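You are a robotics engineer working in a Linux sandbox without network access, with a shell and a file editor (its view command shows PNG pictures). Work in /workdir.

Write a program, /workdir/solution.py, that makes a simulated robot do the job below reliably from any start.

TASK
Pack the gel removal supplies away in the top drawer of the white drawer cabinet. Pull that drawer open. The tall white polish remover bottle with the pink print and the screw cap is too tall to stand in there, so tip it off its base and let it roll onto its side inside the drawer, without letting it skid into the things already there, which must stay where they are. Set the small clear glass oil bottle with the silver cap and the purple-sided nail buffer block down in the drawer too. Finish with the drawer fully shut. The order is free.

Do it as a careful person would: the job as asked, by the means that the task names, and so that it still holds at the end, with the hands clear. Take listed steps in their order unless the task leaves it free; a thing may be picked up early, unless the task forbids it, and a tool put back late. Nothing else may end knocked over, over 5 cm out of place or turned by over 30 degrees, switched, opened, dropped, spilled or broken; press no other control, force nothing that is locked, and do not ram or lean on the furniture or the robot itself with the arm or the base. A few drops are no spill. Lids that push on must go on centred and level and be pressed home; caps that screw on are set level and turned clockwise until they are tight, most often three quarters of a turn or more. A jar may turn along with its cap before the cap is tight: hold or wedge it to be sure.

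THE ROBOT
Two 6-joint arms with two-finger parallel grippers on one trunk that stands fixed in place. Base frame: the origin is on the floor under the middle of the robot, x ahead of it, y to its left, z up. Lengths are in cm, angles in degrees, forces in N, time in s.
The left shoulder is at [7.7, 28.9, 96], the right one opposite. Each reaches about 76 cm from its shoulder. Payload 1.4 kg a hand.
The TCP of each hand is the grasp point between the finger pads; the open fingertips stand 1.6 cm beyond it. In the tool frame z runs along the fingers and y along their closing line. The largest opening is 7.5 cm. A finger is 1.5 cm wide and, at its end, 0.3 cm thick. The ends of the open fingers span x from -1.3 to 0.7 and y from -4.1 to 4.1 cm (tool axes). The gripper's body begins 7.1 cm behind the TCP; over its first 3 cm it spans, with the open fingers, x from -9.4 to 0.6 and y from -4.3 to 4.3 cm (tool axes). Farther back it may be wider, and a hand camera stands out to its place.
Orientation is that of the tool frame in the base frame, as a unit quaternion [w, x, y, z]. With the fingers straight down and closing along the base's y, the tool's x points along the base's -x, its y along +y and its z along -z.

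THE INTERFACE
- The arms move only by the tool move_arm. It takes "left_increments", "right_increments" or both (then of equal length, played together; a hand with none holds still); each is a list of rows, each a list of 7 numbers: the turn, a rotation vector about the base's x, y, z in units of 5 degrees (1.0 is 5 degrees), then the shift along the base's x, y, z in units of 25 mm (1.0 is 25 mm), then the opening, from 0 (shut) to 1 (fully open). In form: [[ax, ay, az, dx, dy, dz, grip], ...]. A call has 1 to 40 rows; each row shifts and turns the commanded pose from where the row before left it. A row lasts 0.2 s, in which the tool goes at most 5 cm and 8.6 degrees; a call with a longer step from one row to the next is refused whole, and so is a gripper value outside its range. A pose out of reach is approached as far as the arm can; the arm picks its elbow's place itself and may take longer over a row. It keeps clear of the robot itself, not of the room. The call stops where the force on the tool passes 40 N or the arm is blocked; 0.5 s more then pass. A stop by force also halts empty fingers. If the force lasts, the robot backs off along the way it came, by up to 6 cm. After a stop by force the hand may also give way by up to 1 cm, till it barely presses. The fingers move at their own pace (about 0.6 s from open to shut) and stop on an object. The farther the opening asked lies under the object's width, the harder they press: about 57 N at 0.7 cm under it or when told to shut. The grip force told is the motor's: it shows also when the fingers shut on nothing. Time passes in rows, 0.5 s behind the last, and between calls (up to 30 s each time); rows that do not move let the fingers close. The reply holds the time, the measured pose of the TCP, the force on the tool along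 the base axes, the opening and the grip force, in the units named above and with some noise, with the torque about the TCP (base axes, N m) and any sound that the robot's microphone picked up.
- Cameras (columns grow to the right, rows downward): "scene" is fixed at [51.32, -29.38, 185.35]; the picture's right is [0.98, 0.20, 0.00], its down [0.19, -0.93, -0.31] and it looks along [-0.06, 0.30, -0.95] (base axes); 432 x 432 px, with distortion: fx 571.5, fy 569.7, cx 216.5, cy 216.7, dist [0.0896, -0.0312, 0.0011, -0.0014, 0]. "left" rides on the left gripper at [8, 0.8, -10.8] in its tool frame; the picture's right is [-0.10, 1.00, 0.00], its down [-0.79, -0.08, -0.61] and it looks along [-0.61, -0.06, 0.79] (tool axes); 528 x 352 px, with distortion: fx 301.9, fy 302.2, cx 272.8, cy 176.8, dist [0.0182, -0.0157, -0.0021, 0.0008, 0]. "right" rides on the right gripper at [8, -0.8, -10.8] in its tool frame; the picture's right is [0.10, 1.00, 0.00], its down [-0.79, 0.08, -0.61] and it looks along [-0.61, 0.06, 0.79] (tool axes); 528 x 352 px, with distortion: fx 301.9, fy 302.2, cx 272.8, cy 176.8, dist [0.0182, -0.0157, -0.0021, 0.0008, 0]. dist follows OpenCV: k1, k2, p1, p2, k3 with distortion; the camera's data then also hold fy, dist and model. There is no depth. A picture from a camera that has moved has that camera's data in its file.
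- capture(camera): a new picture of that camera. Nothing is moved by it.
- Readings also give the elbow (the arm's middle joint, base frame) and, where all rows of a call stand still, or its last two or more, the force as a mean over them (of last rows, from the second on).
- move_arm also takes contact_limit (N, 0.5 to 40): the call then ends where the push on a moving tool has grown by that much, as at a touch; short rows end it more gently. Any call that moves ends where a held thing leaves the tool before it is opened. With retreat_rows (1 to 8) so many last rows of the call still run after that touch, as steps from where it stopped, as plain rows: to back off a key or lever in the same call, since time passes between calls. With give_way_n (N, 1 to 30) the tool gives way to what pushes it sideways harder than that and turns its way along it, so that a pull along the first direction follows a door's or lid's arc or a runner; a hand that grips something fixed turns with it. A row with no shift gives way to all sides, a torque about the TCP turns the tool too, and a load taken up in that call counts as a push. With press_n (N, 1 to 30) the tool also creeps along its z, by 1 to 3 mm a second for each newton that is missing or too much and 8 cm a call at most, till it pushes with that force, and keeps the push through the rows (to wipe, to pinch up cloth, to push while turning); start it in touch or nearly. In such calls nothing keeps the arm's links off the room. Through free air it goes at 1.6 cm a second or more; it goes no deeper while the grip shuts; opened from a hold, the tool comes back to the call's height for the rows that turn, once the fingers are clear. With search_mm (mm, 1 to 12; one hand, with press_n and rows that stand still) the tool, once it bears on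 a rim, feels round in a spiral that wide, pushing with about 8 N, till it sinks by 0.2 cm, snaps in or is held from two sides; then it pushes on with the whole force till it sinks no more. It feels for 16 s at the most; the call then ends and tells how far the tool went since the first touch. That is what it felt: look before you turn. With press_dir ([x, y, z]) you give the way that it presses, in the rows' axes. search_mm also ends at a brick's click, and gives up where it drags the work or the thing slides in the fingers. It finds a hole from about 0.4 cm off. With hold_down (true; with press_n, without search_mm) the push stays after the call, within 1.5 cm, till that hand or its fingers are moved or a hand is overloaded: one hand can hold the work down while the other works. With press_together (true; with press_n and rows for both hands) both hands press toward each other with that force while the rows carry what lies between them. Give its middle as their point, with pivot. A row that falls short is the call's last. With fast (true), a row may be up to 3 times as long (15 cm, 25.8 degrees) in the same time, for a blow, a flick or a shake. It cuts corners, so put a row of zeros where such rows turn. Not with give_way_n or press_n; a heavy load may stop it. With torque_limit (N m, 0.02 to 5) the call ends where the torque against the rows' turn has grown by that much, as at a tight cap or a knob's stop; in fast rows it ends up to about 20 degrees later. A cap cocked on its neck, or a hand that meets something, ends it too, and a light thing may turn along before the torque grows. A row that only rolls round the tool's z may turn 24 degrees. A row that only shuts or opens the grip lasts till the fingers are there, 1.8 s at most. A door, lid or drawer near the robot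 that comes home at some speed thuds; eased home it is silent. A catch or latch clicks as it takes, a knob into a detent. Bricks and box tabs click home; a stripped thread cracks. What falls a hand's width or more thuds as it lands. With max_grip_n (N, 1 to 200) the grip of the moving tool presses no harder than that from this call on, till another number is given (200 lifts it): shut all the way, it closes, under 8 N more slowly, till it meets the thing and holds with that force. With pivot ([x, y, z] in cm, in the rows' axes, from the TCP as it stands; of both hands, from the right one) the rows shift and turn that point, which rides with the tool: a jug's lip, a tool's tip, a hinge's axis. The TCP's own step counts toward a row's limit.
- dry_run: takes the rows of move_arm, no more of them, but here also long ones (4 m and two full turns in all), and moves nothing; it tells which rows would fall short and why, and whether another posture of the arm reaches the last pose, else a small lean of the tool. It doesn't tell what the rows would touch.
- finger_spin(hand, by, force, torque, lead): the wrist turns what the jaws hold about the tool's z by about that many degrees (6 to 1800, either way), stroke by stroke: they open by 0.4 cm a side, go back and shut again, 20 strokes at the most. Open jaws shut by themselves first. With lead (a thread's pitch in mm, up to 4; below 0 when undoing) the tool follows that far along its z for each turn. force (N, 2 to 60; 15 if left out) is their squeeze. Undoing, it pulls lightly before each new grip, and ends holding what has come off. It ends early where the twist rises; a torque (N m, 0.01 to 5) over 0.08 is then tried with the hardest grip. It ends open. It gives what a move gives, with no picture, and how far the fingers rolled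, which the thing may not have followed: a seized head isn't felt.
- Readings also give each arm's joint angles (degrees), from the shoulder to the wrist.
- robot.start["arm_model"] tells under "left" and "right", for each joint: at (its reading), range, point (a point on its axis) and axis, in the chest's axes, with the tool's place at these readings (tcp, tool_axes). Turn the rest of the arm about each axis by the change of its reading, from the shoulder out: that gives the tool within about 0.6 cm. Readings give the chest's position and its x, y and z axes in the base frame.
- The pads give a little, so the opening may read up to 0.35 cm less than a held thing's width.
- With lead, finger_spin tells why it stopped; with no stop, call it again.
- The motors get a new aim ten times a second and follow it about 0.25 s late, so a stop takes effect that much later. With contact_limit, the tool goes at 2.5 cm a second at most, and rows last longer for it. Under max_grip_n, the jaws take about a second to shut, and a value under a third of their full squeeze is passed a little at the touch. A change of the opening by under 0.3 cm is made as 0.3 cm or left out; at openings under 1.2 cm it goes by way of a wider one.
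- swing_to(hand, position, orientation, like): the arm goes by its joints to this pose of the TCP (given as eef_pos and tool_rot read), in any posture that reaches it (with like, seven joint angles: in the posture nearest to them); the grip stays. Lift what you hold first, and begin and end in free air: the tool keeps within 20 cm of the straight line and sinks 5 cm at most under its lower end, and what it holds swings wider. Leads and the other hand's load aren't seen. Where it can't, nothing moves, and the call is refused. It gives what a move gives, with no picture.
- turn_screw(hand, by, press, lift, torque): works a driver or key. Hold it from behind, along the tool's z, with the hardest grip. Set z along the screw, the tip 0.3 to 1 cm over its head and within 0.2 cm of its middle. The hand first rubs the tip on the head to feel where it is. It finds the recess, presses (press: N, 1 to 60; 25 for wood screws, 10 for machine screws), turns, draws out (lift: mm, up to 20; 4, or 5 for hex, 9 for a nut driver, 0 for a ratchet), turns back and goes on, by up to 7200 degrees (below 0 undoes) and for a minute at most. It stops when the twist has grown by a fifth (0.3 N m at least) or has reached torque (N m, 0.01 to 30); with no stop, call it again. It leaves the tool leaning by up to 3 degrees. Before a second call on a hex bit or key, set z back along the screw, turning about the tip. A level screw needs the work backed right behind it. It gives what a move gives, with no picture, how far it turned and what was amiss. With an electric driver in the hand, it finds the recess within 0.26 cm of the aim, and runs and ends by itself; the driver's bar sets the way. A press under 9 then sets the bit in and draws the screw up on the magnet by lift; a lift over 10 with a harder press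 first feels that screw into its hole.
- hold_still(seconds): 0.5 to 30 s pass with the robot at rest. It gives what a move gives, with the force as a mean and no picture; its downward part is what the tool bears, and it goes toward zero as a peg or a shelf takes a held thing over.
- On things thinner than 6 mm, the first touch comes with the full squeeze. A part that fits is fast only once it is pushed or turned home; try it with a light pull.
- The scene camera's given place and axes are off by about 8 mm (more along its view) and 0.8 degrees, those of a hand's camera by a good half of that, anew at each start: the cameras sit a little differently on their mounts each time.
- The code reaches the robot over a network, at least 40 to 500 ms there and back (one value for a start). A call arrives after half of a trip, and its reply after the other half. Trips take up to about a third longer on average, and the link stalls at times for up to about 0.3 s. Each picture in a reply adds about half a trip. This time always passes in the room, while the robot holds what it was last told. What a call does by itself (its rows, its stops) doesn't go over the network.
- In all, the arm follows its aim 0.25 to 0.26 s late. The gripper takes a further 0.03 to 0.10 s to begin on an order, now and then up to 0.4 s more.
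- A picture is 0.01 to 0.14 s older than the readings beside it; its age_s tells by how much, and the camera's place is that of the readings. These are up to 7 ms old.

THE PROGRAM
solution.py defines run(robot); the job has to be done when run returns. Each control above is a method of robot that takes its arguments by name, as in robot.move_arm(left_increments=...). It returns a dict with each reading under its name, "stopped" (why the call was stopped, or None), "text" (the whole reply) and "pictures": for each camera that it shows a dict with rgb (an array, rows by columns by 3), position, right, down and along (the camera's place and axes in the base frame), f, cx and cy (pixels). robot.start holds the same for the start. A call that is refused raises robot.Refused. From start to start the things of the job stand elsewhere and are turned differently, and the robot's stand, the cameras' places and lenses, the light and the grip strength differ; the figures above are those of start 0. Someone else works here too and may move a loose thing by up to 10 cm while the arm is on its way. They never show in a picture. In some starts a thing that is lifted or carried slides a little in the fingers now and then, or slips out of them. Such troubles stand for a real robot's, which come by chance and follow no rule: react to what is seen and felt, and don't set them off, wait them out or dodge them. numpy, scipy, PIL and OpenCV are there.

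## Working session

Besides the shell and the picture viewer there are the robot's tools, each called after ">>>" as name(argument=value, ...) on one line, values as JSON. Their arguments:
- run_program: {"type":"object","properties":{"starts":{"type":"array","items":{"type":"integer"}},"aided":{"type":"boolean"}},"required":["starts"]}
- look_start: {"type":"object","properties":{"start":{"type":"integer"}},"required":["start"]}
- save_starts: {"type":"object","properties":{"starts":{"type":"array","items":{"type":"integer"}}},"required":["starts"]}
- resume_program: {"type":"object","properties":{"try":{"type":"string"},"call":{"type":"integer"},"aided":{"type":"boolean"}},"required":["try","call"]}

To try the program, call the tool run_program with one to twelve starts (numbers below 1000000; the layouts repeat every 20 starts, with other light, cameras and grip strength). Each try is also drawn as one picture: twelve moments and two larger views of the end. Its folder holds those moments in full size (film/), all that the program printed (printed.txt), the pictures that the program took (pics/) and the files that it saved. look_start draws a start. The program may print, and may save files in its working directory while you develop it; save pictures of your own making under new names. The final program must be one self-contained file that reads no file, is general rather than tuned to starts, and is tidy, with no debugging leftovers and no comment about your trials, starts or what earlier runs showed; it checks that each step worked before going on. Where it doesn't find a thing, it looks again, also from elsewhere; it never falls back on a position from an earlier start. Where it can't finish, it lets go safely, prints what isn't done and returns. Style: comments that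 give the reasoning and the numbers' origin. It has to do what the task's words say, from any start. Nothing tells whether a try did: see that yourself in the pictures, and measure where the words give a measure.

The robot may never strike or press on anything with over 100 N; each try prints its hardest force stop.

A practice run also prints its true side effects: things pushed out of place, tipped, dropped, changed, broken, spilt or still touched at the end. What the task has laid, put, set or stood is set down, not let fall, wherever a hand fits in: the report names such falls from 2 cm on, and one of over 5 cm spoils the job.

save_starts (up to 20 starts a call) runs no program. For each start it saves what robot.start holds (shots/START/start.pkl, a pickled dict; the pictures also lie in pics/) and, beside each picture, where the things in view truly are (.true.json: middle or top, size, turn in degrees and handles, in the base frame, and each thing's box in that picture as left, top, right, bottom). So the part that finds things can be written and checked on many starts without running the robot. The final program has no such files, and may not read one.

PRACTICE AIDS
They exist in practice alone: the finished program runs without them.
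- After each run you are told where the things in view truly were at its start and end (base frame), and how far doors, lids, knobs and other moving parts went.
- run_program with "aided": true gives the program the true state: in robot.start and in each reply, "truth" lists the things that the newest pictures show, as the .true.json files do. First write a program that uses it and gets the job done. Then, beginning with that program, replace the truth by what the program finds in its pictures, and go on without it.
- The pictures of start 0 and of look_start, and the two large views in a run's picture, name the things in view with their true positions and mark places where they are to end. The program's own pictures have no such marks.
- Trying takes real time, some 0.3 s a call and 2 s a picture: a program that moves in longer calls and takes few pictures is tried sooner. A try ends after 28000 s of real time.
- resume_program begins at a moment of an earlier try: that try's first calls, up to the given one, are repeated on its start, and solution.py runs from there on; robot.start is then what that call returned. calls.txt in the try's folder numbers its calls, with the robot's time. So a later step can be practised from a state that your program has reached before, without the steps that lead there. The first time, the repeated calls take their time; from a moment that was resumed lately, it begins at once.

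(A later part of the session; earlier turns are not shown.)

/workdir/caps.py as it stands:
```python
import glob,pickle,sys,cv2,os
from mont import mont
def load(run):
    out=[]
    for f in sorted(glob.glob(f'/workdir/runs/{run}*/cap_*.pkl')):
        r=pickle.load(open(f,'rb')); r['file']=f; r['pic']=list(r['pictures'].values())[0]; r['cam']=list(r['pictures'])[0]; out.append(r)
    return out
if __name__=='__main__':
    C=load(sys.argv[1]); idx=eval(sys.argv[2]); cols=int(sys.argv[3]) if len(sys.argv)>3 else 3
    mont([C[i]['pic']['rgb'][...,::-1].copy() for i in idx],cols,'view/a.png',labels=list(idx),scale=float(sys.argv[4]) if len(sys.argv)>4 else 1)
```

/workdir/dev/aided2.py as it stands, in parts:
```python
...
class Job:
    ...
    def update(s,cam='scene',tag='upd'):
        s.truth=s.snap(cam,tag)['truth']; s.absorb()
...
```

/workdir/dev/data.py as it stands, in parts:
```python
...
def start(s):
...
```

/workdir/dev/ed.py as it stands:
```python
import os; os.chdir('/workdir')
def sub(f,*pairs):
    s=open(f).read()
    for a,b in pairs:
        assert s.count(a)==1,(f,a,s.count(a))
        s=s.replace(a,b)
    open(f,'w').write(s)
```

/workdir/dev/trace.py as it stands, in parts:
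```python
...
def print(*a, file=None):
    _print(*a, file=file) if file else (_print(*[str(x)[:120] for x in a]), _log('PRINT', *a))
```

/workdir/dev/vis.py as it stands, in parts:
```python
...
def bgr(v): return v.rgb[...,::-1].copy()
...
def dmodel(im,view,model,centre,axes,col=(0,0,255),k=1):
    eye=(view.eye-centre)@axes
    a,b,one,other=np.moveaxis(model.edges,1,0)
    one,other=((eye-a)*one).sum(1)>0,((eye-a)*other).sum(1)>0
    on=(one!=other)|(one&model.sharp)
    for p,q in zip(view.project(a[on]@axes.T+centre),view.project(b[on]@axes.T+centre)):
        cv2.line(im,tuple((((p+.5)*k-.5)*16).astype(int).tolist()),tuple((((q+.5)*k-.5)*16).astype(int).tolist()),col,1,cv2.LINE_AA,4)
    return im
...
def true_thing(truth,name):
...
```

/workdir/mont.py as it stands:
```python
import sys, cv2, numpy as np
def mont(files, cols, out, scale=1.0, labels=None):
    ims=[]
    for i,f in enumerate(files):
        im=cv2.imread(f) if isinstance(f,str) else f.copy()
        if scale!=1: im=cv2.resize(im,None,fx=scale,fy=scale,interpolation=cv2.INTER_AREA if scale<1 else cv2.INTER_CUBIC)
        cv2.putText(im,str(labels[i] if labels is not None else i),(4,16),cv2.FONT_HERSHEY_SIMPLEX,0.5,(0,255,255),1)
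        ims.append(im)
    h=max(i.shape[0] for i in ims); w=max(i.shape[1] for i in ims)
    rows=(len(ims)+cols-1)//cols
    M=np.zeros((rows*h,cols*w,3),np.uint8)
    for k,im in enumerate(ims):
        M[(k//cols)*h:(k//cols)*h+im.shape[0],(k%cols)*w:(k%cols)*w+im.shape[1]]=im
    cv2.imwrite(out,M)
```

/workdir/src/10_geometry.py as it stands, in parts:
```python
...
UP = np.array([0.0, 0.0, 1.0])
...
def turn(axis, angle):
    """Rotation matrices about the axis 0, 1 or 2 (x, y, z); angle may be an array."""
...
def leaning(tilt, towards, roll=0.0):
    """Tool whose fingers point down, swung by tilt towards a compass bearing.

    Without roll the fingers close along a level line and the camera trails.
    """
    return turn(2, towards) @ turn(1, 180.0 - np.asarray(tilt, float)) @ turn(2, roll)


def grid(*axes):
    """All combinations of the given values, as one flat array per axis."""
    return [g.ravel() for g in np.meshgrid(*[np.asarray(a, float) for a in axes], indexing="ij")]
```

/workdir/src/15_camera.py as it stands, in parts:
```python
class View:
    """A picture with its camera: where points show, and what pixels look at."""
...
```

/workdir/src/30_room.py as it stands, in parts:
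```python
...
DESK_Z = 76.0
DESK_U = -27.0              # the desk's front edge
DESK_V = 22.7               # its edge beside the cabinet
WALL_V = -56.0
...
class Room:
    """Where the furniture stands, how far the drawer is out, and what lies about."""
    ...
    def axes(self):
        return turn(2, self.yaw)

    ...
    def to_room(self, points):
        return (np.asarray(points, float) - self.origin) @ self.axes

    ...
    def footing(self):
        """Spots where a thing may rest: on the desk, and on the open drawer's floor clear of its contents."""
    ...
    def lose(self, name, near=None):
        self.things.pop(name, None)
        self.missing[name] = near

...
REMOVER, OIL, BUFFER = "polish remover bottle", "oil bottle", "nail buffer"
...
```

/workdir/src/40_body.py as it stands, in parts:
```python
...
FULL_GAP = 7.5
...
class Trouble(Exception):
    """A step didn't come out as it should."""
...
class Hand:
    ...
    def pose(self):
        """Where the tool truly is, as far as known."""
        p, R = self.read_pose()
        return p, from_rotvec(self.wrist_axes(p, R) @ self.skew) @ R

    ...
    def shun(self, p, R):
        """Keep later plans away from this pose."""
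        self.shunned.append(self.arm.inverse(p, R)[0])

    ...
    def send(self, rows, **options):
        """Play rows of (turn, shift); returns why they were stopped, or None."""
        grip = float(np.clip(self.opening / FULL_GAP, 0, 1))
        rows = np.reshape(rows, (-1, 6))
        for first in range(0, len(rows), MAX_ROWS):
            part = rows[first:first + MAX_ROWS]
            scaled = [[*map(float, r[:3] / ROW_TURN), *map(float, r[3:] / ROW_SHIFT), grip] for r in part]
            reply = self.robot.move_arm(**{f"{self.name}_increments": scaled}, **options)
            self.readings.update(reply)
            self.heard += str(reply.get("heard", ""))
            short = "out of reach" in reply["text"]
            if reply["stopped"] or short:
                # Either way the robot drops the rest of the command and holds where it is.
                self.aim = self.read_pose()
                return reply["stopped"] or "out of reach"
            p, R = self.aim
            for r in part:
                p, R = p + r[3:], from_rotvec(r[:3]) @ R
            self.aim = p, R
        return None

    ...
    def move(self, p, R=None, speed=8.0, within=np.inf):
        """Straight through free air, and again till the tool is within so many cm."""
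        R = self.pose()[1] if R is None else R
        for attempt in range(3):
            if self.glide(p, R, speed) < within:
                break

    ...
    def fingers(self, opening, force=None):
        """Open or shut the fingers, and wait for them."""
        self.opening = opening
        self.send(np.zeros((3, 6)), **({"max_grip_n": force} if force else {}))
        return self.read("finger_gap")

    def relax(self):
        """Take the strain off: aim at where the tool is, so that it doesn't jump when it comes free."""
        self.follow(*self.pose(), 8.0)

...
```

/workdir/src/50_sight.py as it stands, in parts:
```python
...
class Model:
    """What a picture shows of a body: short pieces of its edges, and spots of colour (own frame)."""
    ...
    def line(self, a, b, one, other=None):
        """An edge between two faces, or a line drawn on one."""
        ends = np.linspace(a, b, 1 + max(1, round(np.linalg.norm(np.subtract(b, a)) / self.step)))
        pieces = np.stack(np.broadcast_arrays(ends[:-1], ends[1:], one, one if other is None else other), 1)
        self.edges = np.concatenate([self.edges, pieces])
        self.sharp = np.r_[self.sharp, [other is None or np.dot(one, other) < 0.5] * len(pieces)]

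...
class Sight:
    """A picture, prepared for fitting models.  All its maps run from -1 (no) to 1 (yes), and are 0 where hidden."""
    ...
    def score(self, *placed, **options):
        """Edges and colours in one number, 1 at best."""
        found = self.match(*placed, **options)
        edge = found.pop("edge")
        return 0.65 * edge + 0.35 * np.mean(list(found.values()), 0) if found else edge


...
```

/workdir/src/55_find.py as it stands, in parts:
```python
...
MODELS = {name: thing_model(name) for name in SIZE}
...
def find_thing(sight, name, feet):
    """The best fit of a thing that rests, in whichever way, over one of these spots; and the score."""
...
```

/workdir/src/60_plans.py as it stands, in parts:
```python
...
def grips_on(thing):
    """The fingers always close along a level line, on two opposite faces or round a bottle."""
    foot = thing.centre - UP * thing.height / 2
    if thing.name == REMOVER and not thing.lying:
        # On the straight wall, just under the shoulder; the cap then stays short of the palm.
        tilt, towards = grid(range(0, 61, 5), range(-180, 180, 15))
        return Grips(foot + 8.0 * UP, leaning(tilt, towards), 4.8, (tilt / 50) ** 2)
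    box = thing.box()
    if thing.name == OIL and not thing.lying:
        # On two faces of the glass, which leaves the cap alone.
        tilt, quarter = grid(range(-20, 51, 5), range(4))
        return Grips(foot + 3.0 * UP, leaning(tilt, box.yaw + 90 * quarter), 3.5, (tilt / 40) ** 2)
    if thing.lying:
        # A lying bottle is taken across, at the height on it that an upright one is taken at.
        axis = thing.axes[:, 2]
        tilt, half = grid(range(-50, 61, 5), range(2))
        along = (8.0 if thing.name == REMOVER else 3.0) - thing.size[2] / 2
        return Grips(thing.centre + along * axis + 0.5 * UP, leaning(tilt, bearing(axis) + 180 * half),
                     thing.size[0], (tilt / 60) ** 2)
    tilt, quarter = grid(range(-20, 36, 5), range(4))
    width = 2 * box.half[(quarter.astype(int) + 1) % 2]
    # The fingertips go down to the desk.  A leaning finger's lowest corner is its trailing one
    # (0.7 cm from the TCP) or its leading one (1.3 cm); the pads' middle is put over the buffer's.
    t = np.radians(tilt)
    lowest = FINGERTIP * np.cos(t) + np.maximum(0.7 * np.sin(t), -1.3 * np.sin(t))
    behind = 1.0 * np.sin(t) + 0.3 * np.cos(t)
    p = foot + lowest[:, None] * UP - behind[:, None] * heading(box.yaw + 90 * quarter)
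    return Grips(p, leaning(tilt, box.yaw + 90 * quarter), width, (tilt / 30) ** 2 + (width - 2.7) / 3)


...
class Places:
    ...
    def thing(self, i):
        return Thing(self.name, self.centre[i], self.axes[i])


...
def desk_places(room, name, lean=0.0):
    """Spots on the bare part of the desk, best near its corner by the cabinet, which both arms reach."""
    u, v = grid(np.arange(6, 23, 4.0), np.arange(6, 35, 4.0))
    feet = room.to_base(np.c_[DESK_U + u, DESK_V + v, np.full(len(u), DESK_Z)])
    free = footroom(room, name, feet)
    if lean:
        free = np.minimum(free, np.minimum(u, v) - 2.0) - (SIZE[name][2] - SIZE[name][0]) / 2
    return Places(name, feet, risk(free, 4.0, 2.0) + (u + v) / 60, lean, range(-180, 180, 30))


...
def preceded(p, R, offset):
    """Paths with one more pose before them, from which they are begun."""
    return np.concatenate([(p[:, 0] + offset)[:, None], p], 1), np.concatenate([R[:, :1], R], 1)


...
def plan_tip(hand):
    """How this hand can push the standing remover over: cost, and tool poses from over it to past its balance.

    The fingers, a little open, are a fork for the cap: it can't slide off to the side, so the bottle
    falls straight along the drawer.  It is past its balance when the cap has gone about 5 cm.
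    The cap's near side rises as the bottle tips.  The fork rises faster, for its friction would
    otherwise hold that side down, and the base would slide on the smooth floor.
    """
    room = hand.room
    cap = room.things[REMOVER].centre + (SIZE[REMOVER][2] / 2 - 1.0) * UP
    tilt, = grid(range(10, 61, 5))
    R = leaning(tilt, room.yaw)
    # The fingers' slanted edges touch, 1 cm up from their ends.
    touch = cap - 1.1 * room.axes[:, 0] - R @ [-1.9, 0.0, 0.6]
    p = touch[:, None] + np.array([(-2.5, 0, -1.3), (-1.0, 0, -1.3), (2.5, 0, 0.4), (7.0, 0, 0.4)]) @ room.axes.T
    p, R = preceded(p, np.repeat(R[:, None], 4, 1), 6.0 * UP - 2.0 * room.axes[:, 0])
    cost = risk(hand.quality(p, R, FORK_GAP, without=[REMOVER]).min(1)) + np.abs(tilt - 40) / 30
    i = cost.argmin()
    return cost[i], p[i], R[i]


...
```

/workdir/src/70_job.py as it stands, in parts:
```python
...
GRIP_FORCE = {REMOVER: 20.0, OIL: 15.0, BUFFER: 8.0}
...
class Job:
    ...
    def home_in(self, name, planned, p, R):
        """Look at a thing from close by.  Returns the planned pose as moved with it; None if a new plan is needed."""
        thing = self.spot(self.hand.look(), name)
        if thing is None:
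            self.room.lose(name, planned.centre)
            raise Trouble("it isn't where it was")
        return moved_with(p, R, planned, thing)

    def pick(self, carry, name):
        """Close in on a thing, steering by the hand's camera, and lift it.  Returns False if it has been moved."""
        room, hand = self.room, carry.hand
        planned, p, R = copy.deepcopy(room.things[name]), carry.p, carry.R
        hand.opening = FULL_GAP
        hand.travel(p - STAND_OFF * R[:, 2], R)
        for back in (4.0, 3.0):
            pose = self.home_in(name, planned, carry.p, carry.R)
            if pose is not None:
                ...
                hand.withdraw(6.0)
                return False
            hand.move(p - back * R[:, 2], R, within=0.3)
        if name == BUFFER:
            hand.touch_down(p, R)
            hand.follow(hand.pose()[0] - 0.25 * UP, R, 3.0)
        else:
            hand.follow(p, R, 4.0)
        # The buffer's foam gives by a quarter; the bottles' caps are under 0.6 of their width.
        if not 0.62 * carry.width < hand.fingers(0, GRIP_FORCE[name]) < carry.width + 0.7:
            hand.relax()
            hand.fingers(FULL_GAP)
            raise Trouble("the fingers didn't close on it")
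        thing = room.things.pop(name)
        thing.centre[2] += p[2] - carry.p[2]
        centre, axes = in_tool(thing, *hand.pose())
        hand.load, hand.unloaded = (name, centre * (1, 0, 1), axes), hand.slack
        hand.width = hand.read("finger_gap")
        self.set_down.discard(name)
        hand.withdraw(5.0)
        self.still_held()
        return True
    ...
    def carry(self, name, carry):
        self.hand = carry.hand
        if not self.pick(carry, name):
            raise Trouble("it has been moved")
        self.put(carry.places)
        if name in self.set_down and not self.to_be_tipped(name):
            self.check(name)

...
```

```bash
cd /workdir && cat dev/vis.py | head -60; cat dev/mont.py | head -30; grep -n "" runs/024_start22/calls.txt | sed -n 52,70p
```

```text
import sys,time,glob,pickle,os; sys.path[:0]=['dev','.']
exec(''.join(open(f).read() for f in sorted(glob.glob('src/[1-6]*.py'))))
from caps import load
from mont import mont
np.set_printoptions(precision=2,suppress=True,linewidth=200)
RUNS=sorted(os.path.basename(d) for d in glob.glob('runs/0*') if os.path.exists(d+'/cap_01_scene_parked.pkl'))
def L(run):
    C=[]
    for f in sorted(glob.glob(f'runs/{run}/cap_*.pkl')):
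        r=pickle.load(open(f,'rb')); r['pic']=list(r['pictures'].values())[0]; r['cam']=list(r['pictures'])[0]; r['run']=run; C.append(r)
    return C
def pose(c):
    w,x,y,z=c[c['cam']+'_tool_rot']; return np.array(c[c['cam']+'_eef_pos']),Rotation.from_quat([x,y,z,w]).as_matrix()
def hview(c,mask=True):
    v=View(c['pic']); p,R=pose(c)
    if mask:
        for b in finger_bodies(c[c['cam']+'_finger_gap']): v.hide(p+b@R.T,10)
    return v
def draw(im,view,lines,col=(0,0,255)):
    for a,b in np.reshape(lines,(-1,2,3)):
        cv2.polylines(im,[(view.project(np.linspace(a,b,12))*16).astype(np.int32)],False,col,1,cv2.LINE_AA,4)
    return im
def bgr(v): return v.rgb[...,::-1].copy()
def tr(c,name): return next((t for t in c['truth'] if t['name']==name),None)
def dmodel(im,view,model,centre,axes,col=(0,0,255),k=1):
    eye=(view.eye-centre)@axes
    a,b,one,other=np.moveaxis(model.edges,1,0)
    one,other=((eye-a)*one).sum(1)>0,((eye-a)*other).sum(1)>0
    on=(one!=other)|(one&model.sharp)
    for p,q in zip(view.project(a[on]@axes.T+centre),view.project(b[on]@axes.T+centre)):
        cv2.line(im,tuple((((p+.5)*k-.5)*16).astype(int).tolist()),tuple((((q+.5)*k-.5)*16).astype(int).tolist()),col,1,cv2.LINE_AA,4)
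    return im
TN={REMOVER:'polish remover bottle',OIL:'cuticle oil bottle',BUFFER:'nail buffer'}
def true_thing(truth,name):
    g=lambda n:next((t for t in truth if t['name']==n and (n!='nail buffer' or abs(t['size'][1]-2.7)<.01)),None)
    t=g(TN[name])
    if t is None: return None
    c=np.array(t['centre'])
    if t['tilt']>45:
        lid=g('lid' if name==REMOVER else 'oil brush cap')
        a=bearing(np.array(lid['centre'])-c) if lid and name!=BUFFER else t['yaw']+90
        return Thing(name,c,turn(2,a)@turn(1,90))
    return Thing(name,[c[0],c[1],t['foot_top_z'][0]+SIZE[name][2]/2],turn(2,t['yaw']))
def crop(view,thing,k=3,half=60,draw=True):
    im=cv2.resize(bgr(view),None,fx=k,fy=k,interpolation=cv2.INTER_CUBIC)
    if draw: dmodel(im,view,MODELS[thing.name],thing.centre,thing.axes,k=k)
    x,y=np.clip((view.project(thing.centre)*k),0,[im.shape[1]-1,im.shape[0]-1]).astype(int); h=int(half*k)
    return cv2.copyMakeBorder(im,h,h,h,h,cv2.BORDER_CONSTANT)[y:y+2*h,x:x+2*h].copy()
52:52 177.5 s capture
53:53 181.2 s move_arm
54:54 182.8 s move_arm
55:55 185.6 s move_arm
56:56 187.6 s move_arm
57:57 189.5 s move_arm
58:58 196.0 s move_arm
59:59 197.5 s move_arm
60:60 200.1 s move_arm
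61:61 202.5 s move_arm
62:62 210.4 s move_arm
63:63 210.8 s capture
64:64 214.8 s move_arm
65:65 215.2 s capture
66:66 219.0 s move_arm
67:67 221.9 s move_arm
68:68 223.9 s move_arm
69:69 226.0 s move_arm
70:70 232.3 s move_armcat: dev/mont.py: No such file or directory
```

```bash
cd /workdir && cat mont.py | head -20; cat > dev/lk.py <<'E'
# helpers for look_NN.pkl files
import sys,time,glob,pickle,os; sys.path[:0]=['/workdir/dev','/workdir']
os.chdir('/workdir')
from vis import *
def look(run,n):
    d=pickle.load(open(f'runs/{run}/look_{n:02d}.pkl','rb')); v=View.__new__(View); v.__dict__.update(d['view']); d['v']=v
    if d['room']: d['r']=Room(d['room'][0],d['room'][1]); d['r'].pull=d['room'][2]
    return d
def tile(ims,cols,name):
    h=max(i.shape[0] for i in ims); w=max(i.shape[1] for i in ims)
    ims=[cv2.copyMakeBorder(i,0,h-i.shape[0],0,w-i.shape[1],cv2.BORDER_CONSTANT) for i in ims]
    ims+= [np.zeros_like(ims[0])]*(-len(ims)%cols)
    cv2.imwrite('view/'+name,np.vstack([np.hstack(ims[i:i+cols]) for i in range(0,len(ims),cols)]))
E
cat > dev/n1.py <<'E'
from lk import *
ims=[]
for run,n,name in ('024_start23',8,REMOVER),('024_start27',7,REMOVER),('024_start22',10,BUFFER),('024_start23',10,REMOVER):
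    d=look(run,n); v=d['v']; t,s=find_thing(Sight(v),name,d['r'].footing()); im=bgr(v); im[~v.clear]//=2
    dmodel(im,v,MODELS[name],t.centre,t.axes); ims.append(im); print(s,d['r'].to_room(t.centre))
tile(ims,2,'a.png')
E
python dev/n1.py
```

```text
import sys, cv2, numpy as np
def mont(files, cols, out, scale=1.0, labels=None):
    ims=[]
    for i,f in enumerate(files):
        im=cv2.imread(f) if isinstance(f,str) else f.copy()
        if scale!=1: im=cv2.resize(im,None,fx=scale,fy=scale,interpolation=cv2.INTER_AREA if scale<1 else cv2.INTER_CUBIC)
        cv2.putText(im,str(labels[i] if labels is not None else i),(4,16),cv2.FONT_HERSHEY_SIMPLEX,0.5,(0,255,255),1)
        ims.append(im)
    h=max(i.shape[0] for i in ims); w=max(i.shape[1] for i in ims)
    rows=(len(ims)+cols-1)//cols
    M=np.zeros((rows*h,cols*w,3),np.uint8)
    for k,im in enumerate(ims):
        M[(k//cols)*h:(k//cols)*h+im.shape[0],(k%cols)*w:(k%cols)*w+im.shape[1]]=im
    cv2.imwrite(out,M)
0.5754757607836435 [-5.85  8.17 61.62]
0.5573699249701094 [-10.81   7.31  62.8 ]
0.5477424385277277 [-25.48  34.77  76.98]
0.4947558279259675 [-10.21   8.98  64.07]
```

View /workdir/view/a.png

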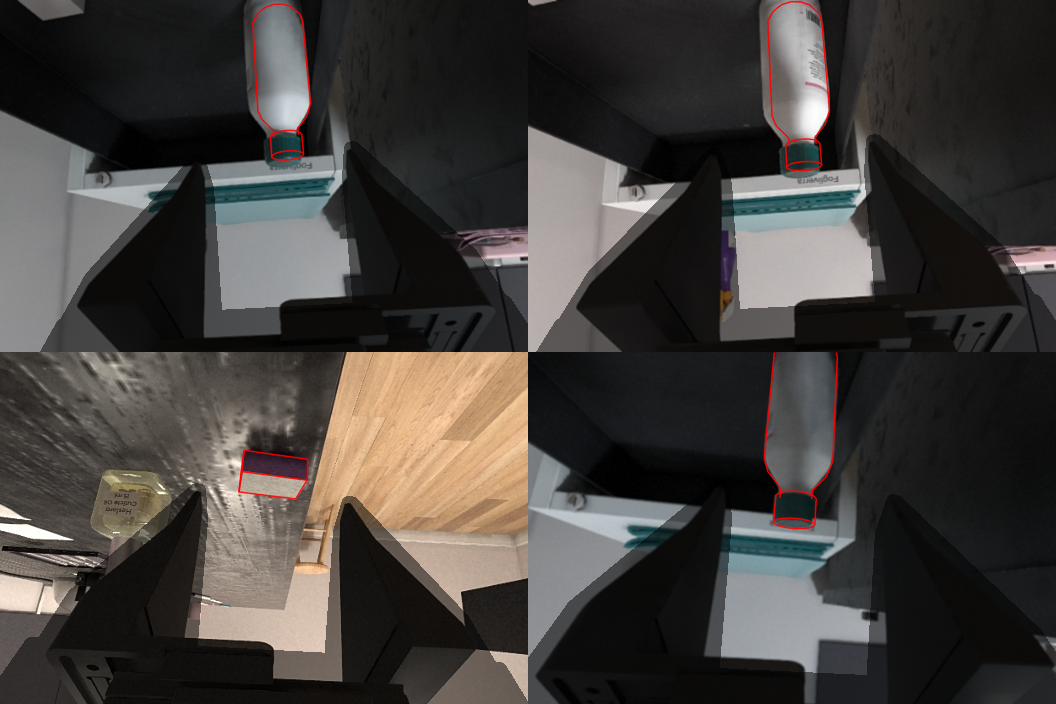

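```bash
cd /workdir && cut -c1-200 runs/024_start22/log.txt | sed 's/{.*//' | sed -n '/== oil bottle/,$p' | head -60 | cut -c1-170; grep -h -B1 "fingers .* (0, 8.0)" runs/02[014]*/log.txt | grep touched | cut -c1-80 | awk '{print $0}' | head -30
```

```text
383 == oil bottle
394 look 21 left at [-17.04  37.99  87.83] z [-0.01 -0.01 -1.  ]
394    oil 0.58 ok [-16.13  36.83  79.97] h 7.2 yaw -1 sight 1.00 err [-0.26 -0.07  0.37] tilt 0
394    pol 0.35 no [-6.89  7.72 58.46] h 4.8 yaw 0 sight 1.00 err [-0.44 -0.52 -0.44] tilt 90
398 look 22 left at [-16.04  36.98  83.41] z [ 0.  0. -1.]
398    oil 0.60 ok [-16.04  36.77  79.81] h 7.2 yaw -1 sight 1.00 err [-0.17 -0.13  0.21] tilt 0
408 fingers left (0, 15.0) -> 3.47 at [-16.29  36.89  78.62] slack [-0.05  0.01 -0.02]
422 touched [0.06 0.06 0.29] F [1.3, -1.6, 4.5]
425 fingers left (5.87,) -> 5.89 at [-16.82  28.96  78.73] slack [-0.05  0.01 -0.02]
428 == done oil bottle cpu 3 pull 36.9 
428 plan oil bottle cost 1.0 ('right', array([ 0.32,  0.56, -0.77]), np.float64(3.5), 'lean', 0.0, 'z', 60)
428 planned in 1.0
428 == oil bottle
440 look 23 right at [-19.87  23.67  85.93] z [ 0.32  0.56 -0.77]
440   PUT oil left meant [-16.94  28.76  79.89] desk err [0.1  0.06 0.29] tilt 0
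440    nai 0.53 ok [-25.72  35.41  76.78] h 1.3 yaw 176 sight 1.00 err [-0.35  1.35  0.18] tilt 0
440    oil 0.52 ok [-17.15  29.66  79.89] h 7.2 yaw 62 sight 1.00 err [-0.11  0.96  0.29] tilt 0
444 look 24 right at [-18.33  27.26  82.21] z [ 0.3   0.57 -0.77]
444    nai 0.52 ok [-25.79  35.31  76.95] h 1.3 yaw -1 sight 1.00 err [-0.42  1.25  0.35] tilt 0
444    oil 0.49 ok [-17.17  29.6   80.01] h 7.2 yaw 60 sight 1.00 err [-0.12  0.9   0.41] tilt 0
454 fingers right (0, 15.0) -> 3.5 at [-17.21  29.53  79.41] slack [-0.02 -0.03 -0.02]
456   SEND right stopped in row 6 (right hand): the held thing left the tool; the commanded pose is now the measured one ['stopped in row 6 (right hand): the held thing l
456 PRINT oil bottle: it slipped out of the fingers
459 == FAILED oil bottle cpu 3 pull 36.9 
459 planned in 0.0
459 == looking
462 look 25 right at [-38.69  21.61 100.86] z [ 0.48  0.12 -0.87]
462    nai 0.54 ok [-24.88  34.79  76.49] h 1.3 yaw -5 sight 1.00 err [ 0.49  0.73 -0.11] tilt 0
462    pol 0.45 ok [-6.01  8.53 58.55] h 4.8 yaw 0 sight 0.64 err [ 0.43  0.28 -0.35] tilt 90
462    oil 0.40 ok [-19.85  26.62  78.25] h 3.5 yaw -136 sight 1.00 err [-0.92 -0.46  0.55] tilt 90
462 == done looking cpu 2 pull 36.9 
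462 plan oil bottle cost 1.6 ('right', array([ 0.62,  0.6 , -0.5 ]), np.float64(3.5), 'lean', 0.0, 'z', 60)
462 planned in 0.5
462 == oil bottle
469 look 26 right at [-24.98  21.46  82.44] z [ 0.62  0.6  -0.51]
469    nai 0.48 ok [-22.2   42.91  75.98] h 1.3 yaw 159 sight 1.00 err [ 3.2   8.84 -0.62] tilt 0
469    oil 0.35 no [-17.47  29.    79.45] h 7.2 yaw 31 sight 1.00 err [1.47 1.91 1.75] tilt 90
469 PRINT oil bottle: it isn't where it was
474 == FAILED oil bottle cpu 2 pull 36.9 
474 planned in 0.0
474 == looking
482 look 27 left at [-30.01  22.95 100.7 ] z [ 0.03 -0.17 -0.98]
482    nai 0.39 ok [-25.33  33.34  76.84] h 1.3 yaw -7 sight 0.63 err [ 0.03 -0.72  0.24] tilt 0
482    pol 0.62 ok [-6.52  7.14 58.79] h 4.8 yaw -1 sight 1.00 err [-0.08 -1.11 -0.11] tilt 90
482    oil 0.46 ok [-19.75  25.58  77.92] h 3.5 yaw -137 sight 1.00 err [-0.83 -1.51  0.22] tilt 90
482 == done looking cpu 2 pull 36.9 
482 plan oil bottle cost 3.8 ('left', array([ 0.25,  0.23, -0.94]), np.float64(3.5), 'lean', 0, 'z', 80)
482 planned in 4.4
482 == oil bottle
495 look 28 left at [-21.72  23.9   86.44] z [ 0.25  0.24 -0.94]
495    nai 0.52 ok [-25.24  33.72  76.56] h 1.3 yaw -6 sight 1.00 err [ 0.13 -0.34 -0.04] tilt 0
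495    pol 0.60 ok [-6.4   7.48 59.  ] h 4.8 yaw -1 sight 1.00 err [ 0.05 -0.76  0.1 ] tilt 90
495    oil 0.51 ok [-19.65  25.93  77.68] h 3.5 yaw -138 sight 1.00 err [-0.73 -1.16 -0.02] tilt 90
499 look 29 left at [-20.1   25.42  82.08] z [ 0.26  0.23 -0.94]
499    nai 0.64 ok [-25.34  33.97  76.55] h 1.3 yaw -6 sight 1.00 err [ 0.03 -0.09 -0.05] tilt 0
499    pol 0.50 ok [-6.37  7.86 59.2 ] h 4.8 yaw -0 sight 0.99 err [ 0.08 -0.38  0.3 ] tilt 90
499    oil 0.52 ok [-19.67  26.13  77.98] h 3.5 yaw -137 sight 1.00 err [-0.75 -0.95  0.28] tilt 90
512 fingers left (0, 15.0) -> 3.47 at [-19.14  26.47  78.57] slack [ 0.06 -0.16  0.44]
527 touched [ 0.42 -0.38  0.56] F [-1.0, -0.2, 4.5]
530 fingers left (5.87,) -> 5.89 at [-17.22  28.34  79.44] slack [ 0.06 -0.16  0.44]
204 touched [ 0.09 -0.13  0.17] F [0.5, 0.1, 3.8]
253 touched [0.11 0.04 0.2 ] F [-6.6, -6.9, 2.3]
182 touched [0.09 0.05 0.25] F [0.9, -0.7, 5.6]
232 touched [0.01 0.11 0.27] F [-5.2, -6.8, 3.6]
240 touched [ 0.06 -0.08  0.13] F [1.6, -0.8, 5.4]
293 touched [-0.04  0.05  0.07] F [-3.1, -2.2, 4.6]
199 touched [-0.09  0.01  0.15] F [-0.1, -1.1, 7.2]
173 touched [ 0.07 -0.16  0.23] F [-5.5, -0.3, 3.0]
224 touched [-0.17  0.04  0.26] F [-3.6, -4.8, 2.3]
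172 touched [ 0.23 -0.1   0.27] F [-4.1, 0.3, 3.1]
217 touched [-0.17 -0.16  0.27] F [-5.1, -5.9, 3.8]
170 touched [ 0.01 -0.19  0.23] F [-5.5, -7.6, 2.5]
188 touched [ 0.05 -0.16  0.04] F [2.6, 4.2, 5.0]
224 touched [0.14 0.07 0.04] F [-6.6, -9.0, 4.0]
261 touched [0.22 0.18 0.1 ] F [3.7, 4.0, 5.2]
296 touched [ 0.14 -0.04  0.08] F [-5.9, -10.0, 3.6]
334 touched [0.2  0.14 0.11] F [-2.5, -5.7, 3.3]
368 touched [ 0.17 -0.05  0.11] F [-6.2, -10.4, 3.8]
188 touched [-0.15  0.08  0.15] F [-5.5, 1.8, 3.7]
164 touched [-0.25 -0.03 -0.02] F [-0.3, -1.4, 7.8]
212 touched [0.12 0.18 0.1 ] F [-2.5, -3.3, 4.0]
223 touched [ 0.1  -0.2   0.17] F [0.1, -0.8, 4.7]
236 touched [ 0.01 -0.11  0.27] F [0.6, 0.5, 3.1]
275 touched [-0.04 -0.2   0.04] F [0.0, -0.9, 5.6]
177 touched [-0.19 -0.13  0.26] F [-4.0, -1.7, 6.9]
205 touched [-0.12  0.    0.02] F [-0.5, -2.9, 11.6]
```

```bash
cd /workdir && cat > dev/n2.py <<'E'
# desk edges relative to the true things, in close looks
from lk import *
for run in sorted(os.path.basename(d) for d in glob.glob('runs/02[14]_*')):
    res=[]
    for f in sorted(glob.glob(f'runs/{run}/look_*.pkl')):
        d=look(run,int(f[-6:-4])); v=d['v']
        if d['step']!=BUFFER or not d['truth']: continue
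        t=true_thing(d['truth'],BUFFER)
        if not t or t.centre[2]<70 or np.linalg.norm(t.centre-v.eye)>28: continue
        s=Sight(v); got,sc=find_thing(s,BUFFER,d['r'].footing()[np.linalg.norm(d['r'].footing()-t.centre,axis=1)<5])
        if sc<.45: continue
        if run[-2:]=='35': continue
        H=pickle.load(open(f'shots/{int(run.split("start")[1])%20}/start.pkl','rb'))
        import json
        T=json.load(open(glob.glob(f'shots/{int(run.split("start")[1])%20}/pics/*scene.true.json')[0]))
        T=T if isinstance(T,list) else next(x for x in T.values() if isinstance(x,list))
        hd=next(x for x in T if x['name']=='top drawer')['handles'][0]
        room=Room(hd,0); c=room.to_room(t.centre); off=got.centre-t.centre
        out=[]
        for ax,base in (0,DESK_U),(1,DESK_V):
            if abs(c[ax]-base)>9: out.append(np.nan); continue
            m=Model(.5); a=np.array([c[0],c[1],DESK_Z]); a[ax]=base; e=np.eye(3)[1-ax]; m.line(a-4*e,a+4*e,UP)
            xs=np.arange(-2.5,2.5,.05); sc=s.score(m,room.origin+off+xs[:,None]*np.eye(3)[ax],turn(2,0*xs),1.0)
            out.append(base+xs[sc.argmax()] if sc.max()>.3 else np.nan)
        res.append(out)
    print(run,np.array(res).T.round(1).tolist())
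E
python dev/n2.py
```

```text
021_start21 [[-28.1, -28.1, -28.2, -28.1], [nan, nan, 22.8, nan]]
021_start31 [[-28.5, -28.6, -28.1, -28.8], [nan, nan, 20.9, 21.9]]
021_start35 []
021_start37 [[nan, nan, -28.2, -28.1], [nan, nan, 22.9, 22.9]]
021_start38 [[nan, nan, -28.2, -28.2], [nan, nan, 22.8, 22.9]]
021_start39 [[-28.2, -28.2, -28.0], [nan, nan, nan]]
024_start22 [[-28.0, -28.1, -28.1, -28.1, -28.0, -28.0, -28.0, -28.0, -28.0, -28.0, -28.0, -27.9], [nan, nan, nan, nan, nan, nan, nan, nan, nan, nan, nan, nan]]
024_start23 [[nan, nan], [22.9, 22.9]]
024_start24 [[-29.4, -28.0, -28.3, -28.2], [nan, nan, 22.8, nan]]
024_start25 [[nan, nan], [nan, nan]]
024_start26 [[nan, nan, nan, nan, -28.3, -28.2], [nan, nan, nan, nan, 22.8, 22.9]]
024_start27 [[-28.0, -28.1], [nan, nan]]
024_start35 []
```

```bash
cd /workdir && cat > /tmp/p2.py <<'E'
import sys; sys.path.insert(0,'/workdir/dev')
from ed import sub
sub('src/30_room.py',("DESK_U = -27.0 ","DESK_U = -28.0 "),("DESK_V = 22.7 ","DESK_V = 22.8 "))
sub('src/40_body.py',
('''        rows = np.reshape(rows, (-1, 6))
''','''        # A row may go 5 cm and 8.6 degrees at most.
        parts = (np.linalg.norm(rows.reshape(-1, 2, 3), axis=2) // (8.5, 4.9)).max(1).astype(int) + 1
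        rows = np.repeat(rows / parts[:, None], parts, 0)
'''))
sub('src/60_plans.py',
('''    p, R = preceded(p, np.repeat(R[:, None], 4, 1), 6.0 * UP - 2.0 * room.axes[:, 0])
''','''    p, R = preceded(p, np.repeat(R[:, None], 4, 1), 6.0 * UP - 2.0 * room.axes[:, 0])
    R[:, 0] = leaning(np.minimum(tilt, 22), room.yaw)       # steep enough for the camera to see the bottle's base
'''),
('''                     thing.size[0], (tilt / 60) ** 2)
''','''                     thing.size[0], (tilt / 60) ** 2 + np.maximum(tilt - 40, 0) / 8)     # flat views mislead
'''),
("u, v = grid(np.arange(6, 23, 4.0), np.arange(6, 35, 4.0))","u, v = grid(np.arange(7, 24, 4.0), np.arange(6, 35, 4.0))"))
sub('src/70_job.py',
('''        if thing is None:
            self.room.lose(name, planned.centre)
''','''        if thing is None:
            self.room.lose(name, planned.centre)
            self.hand.shun(p, R)
'''),
('''        # The buffer's foam gives by a quarter; the bottles' caps are under 0.6 of their width.
        if not 0.62 * carry.width < hand.fingers(0, GRIP_FORCE[name]) < carry.width + 0.7:
            hand.relax()
            hand.fingers(FULL_GAP)
            raise Trouble("the fingers didn't close on it")
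''','''        if not self.close_on(name, carry.width):
            hand.shun(p, R)
            raise Trouble("the fingers didn't close on it")
'''),
('''    def pick(self, carry, name):''','''    def close_on(self, name, width):
        """Shut the fingers and tell by their gap whether they hold the thing; if not, they end open."""
        hand = self.hand
        for _ in range(3):
            opening, gap = hand.opening, hand.fingers(0, GRIP_FORCE[name])
            # The buffer's foam gives by a quarter; the bottles' caps are under 0.6 of their width.
            if 0.62 * width < gap < width + 0.7:
                return True
            hand.fingers(opening)
            if gap < width:
                break
            # A fingertip has caught on something, such as the desk's edge.
            hand.move(hand.pose()[0] + 0.35 * UP, within=0.15)
        return False

    def pick(self, carry, name):'''))
E
python /tmp/p2.py && sh b.sh dev/trace.py
```

```text
(no output)
```

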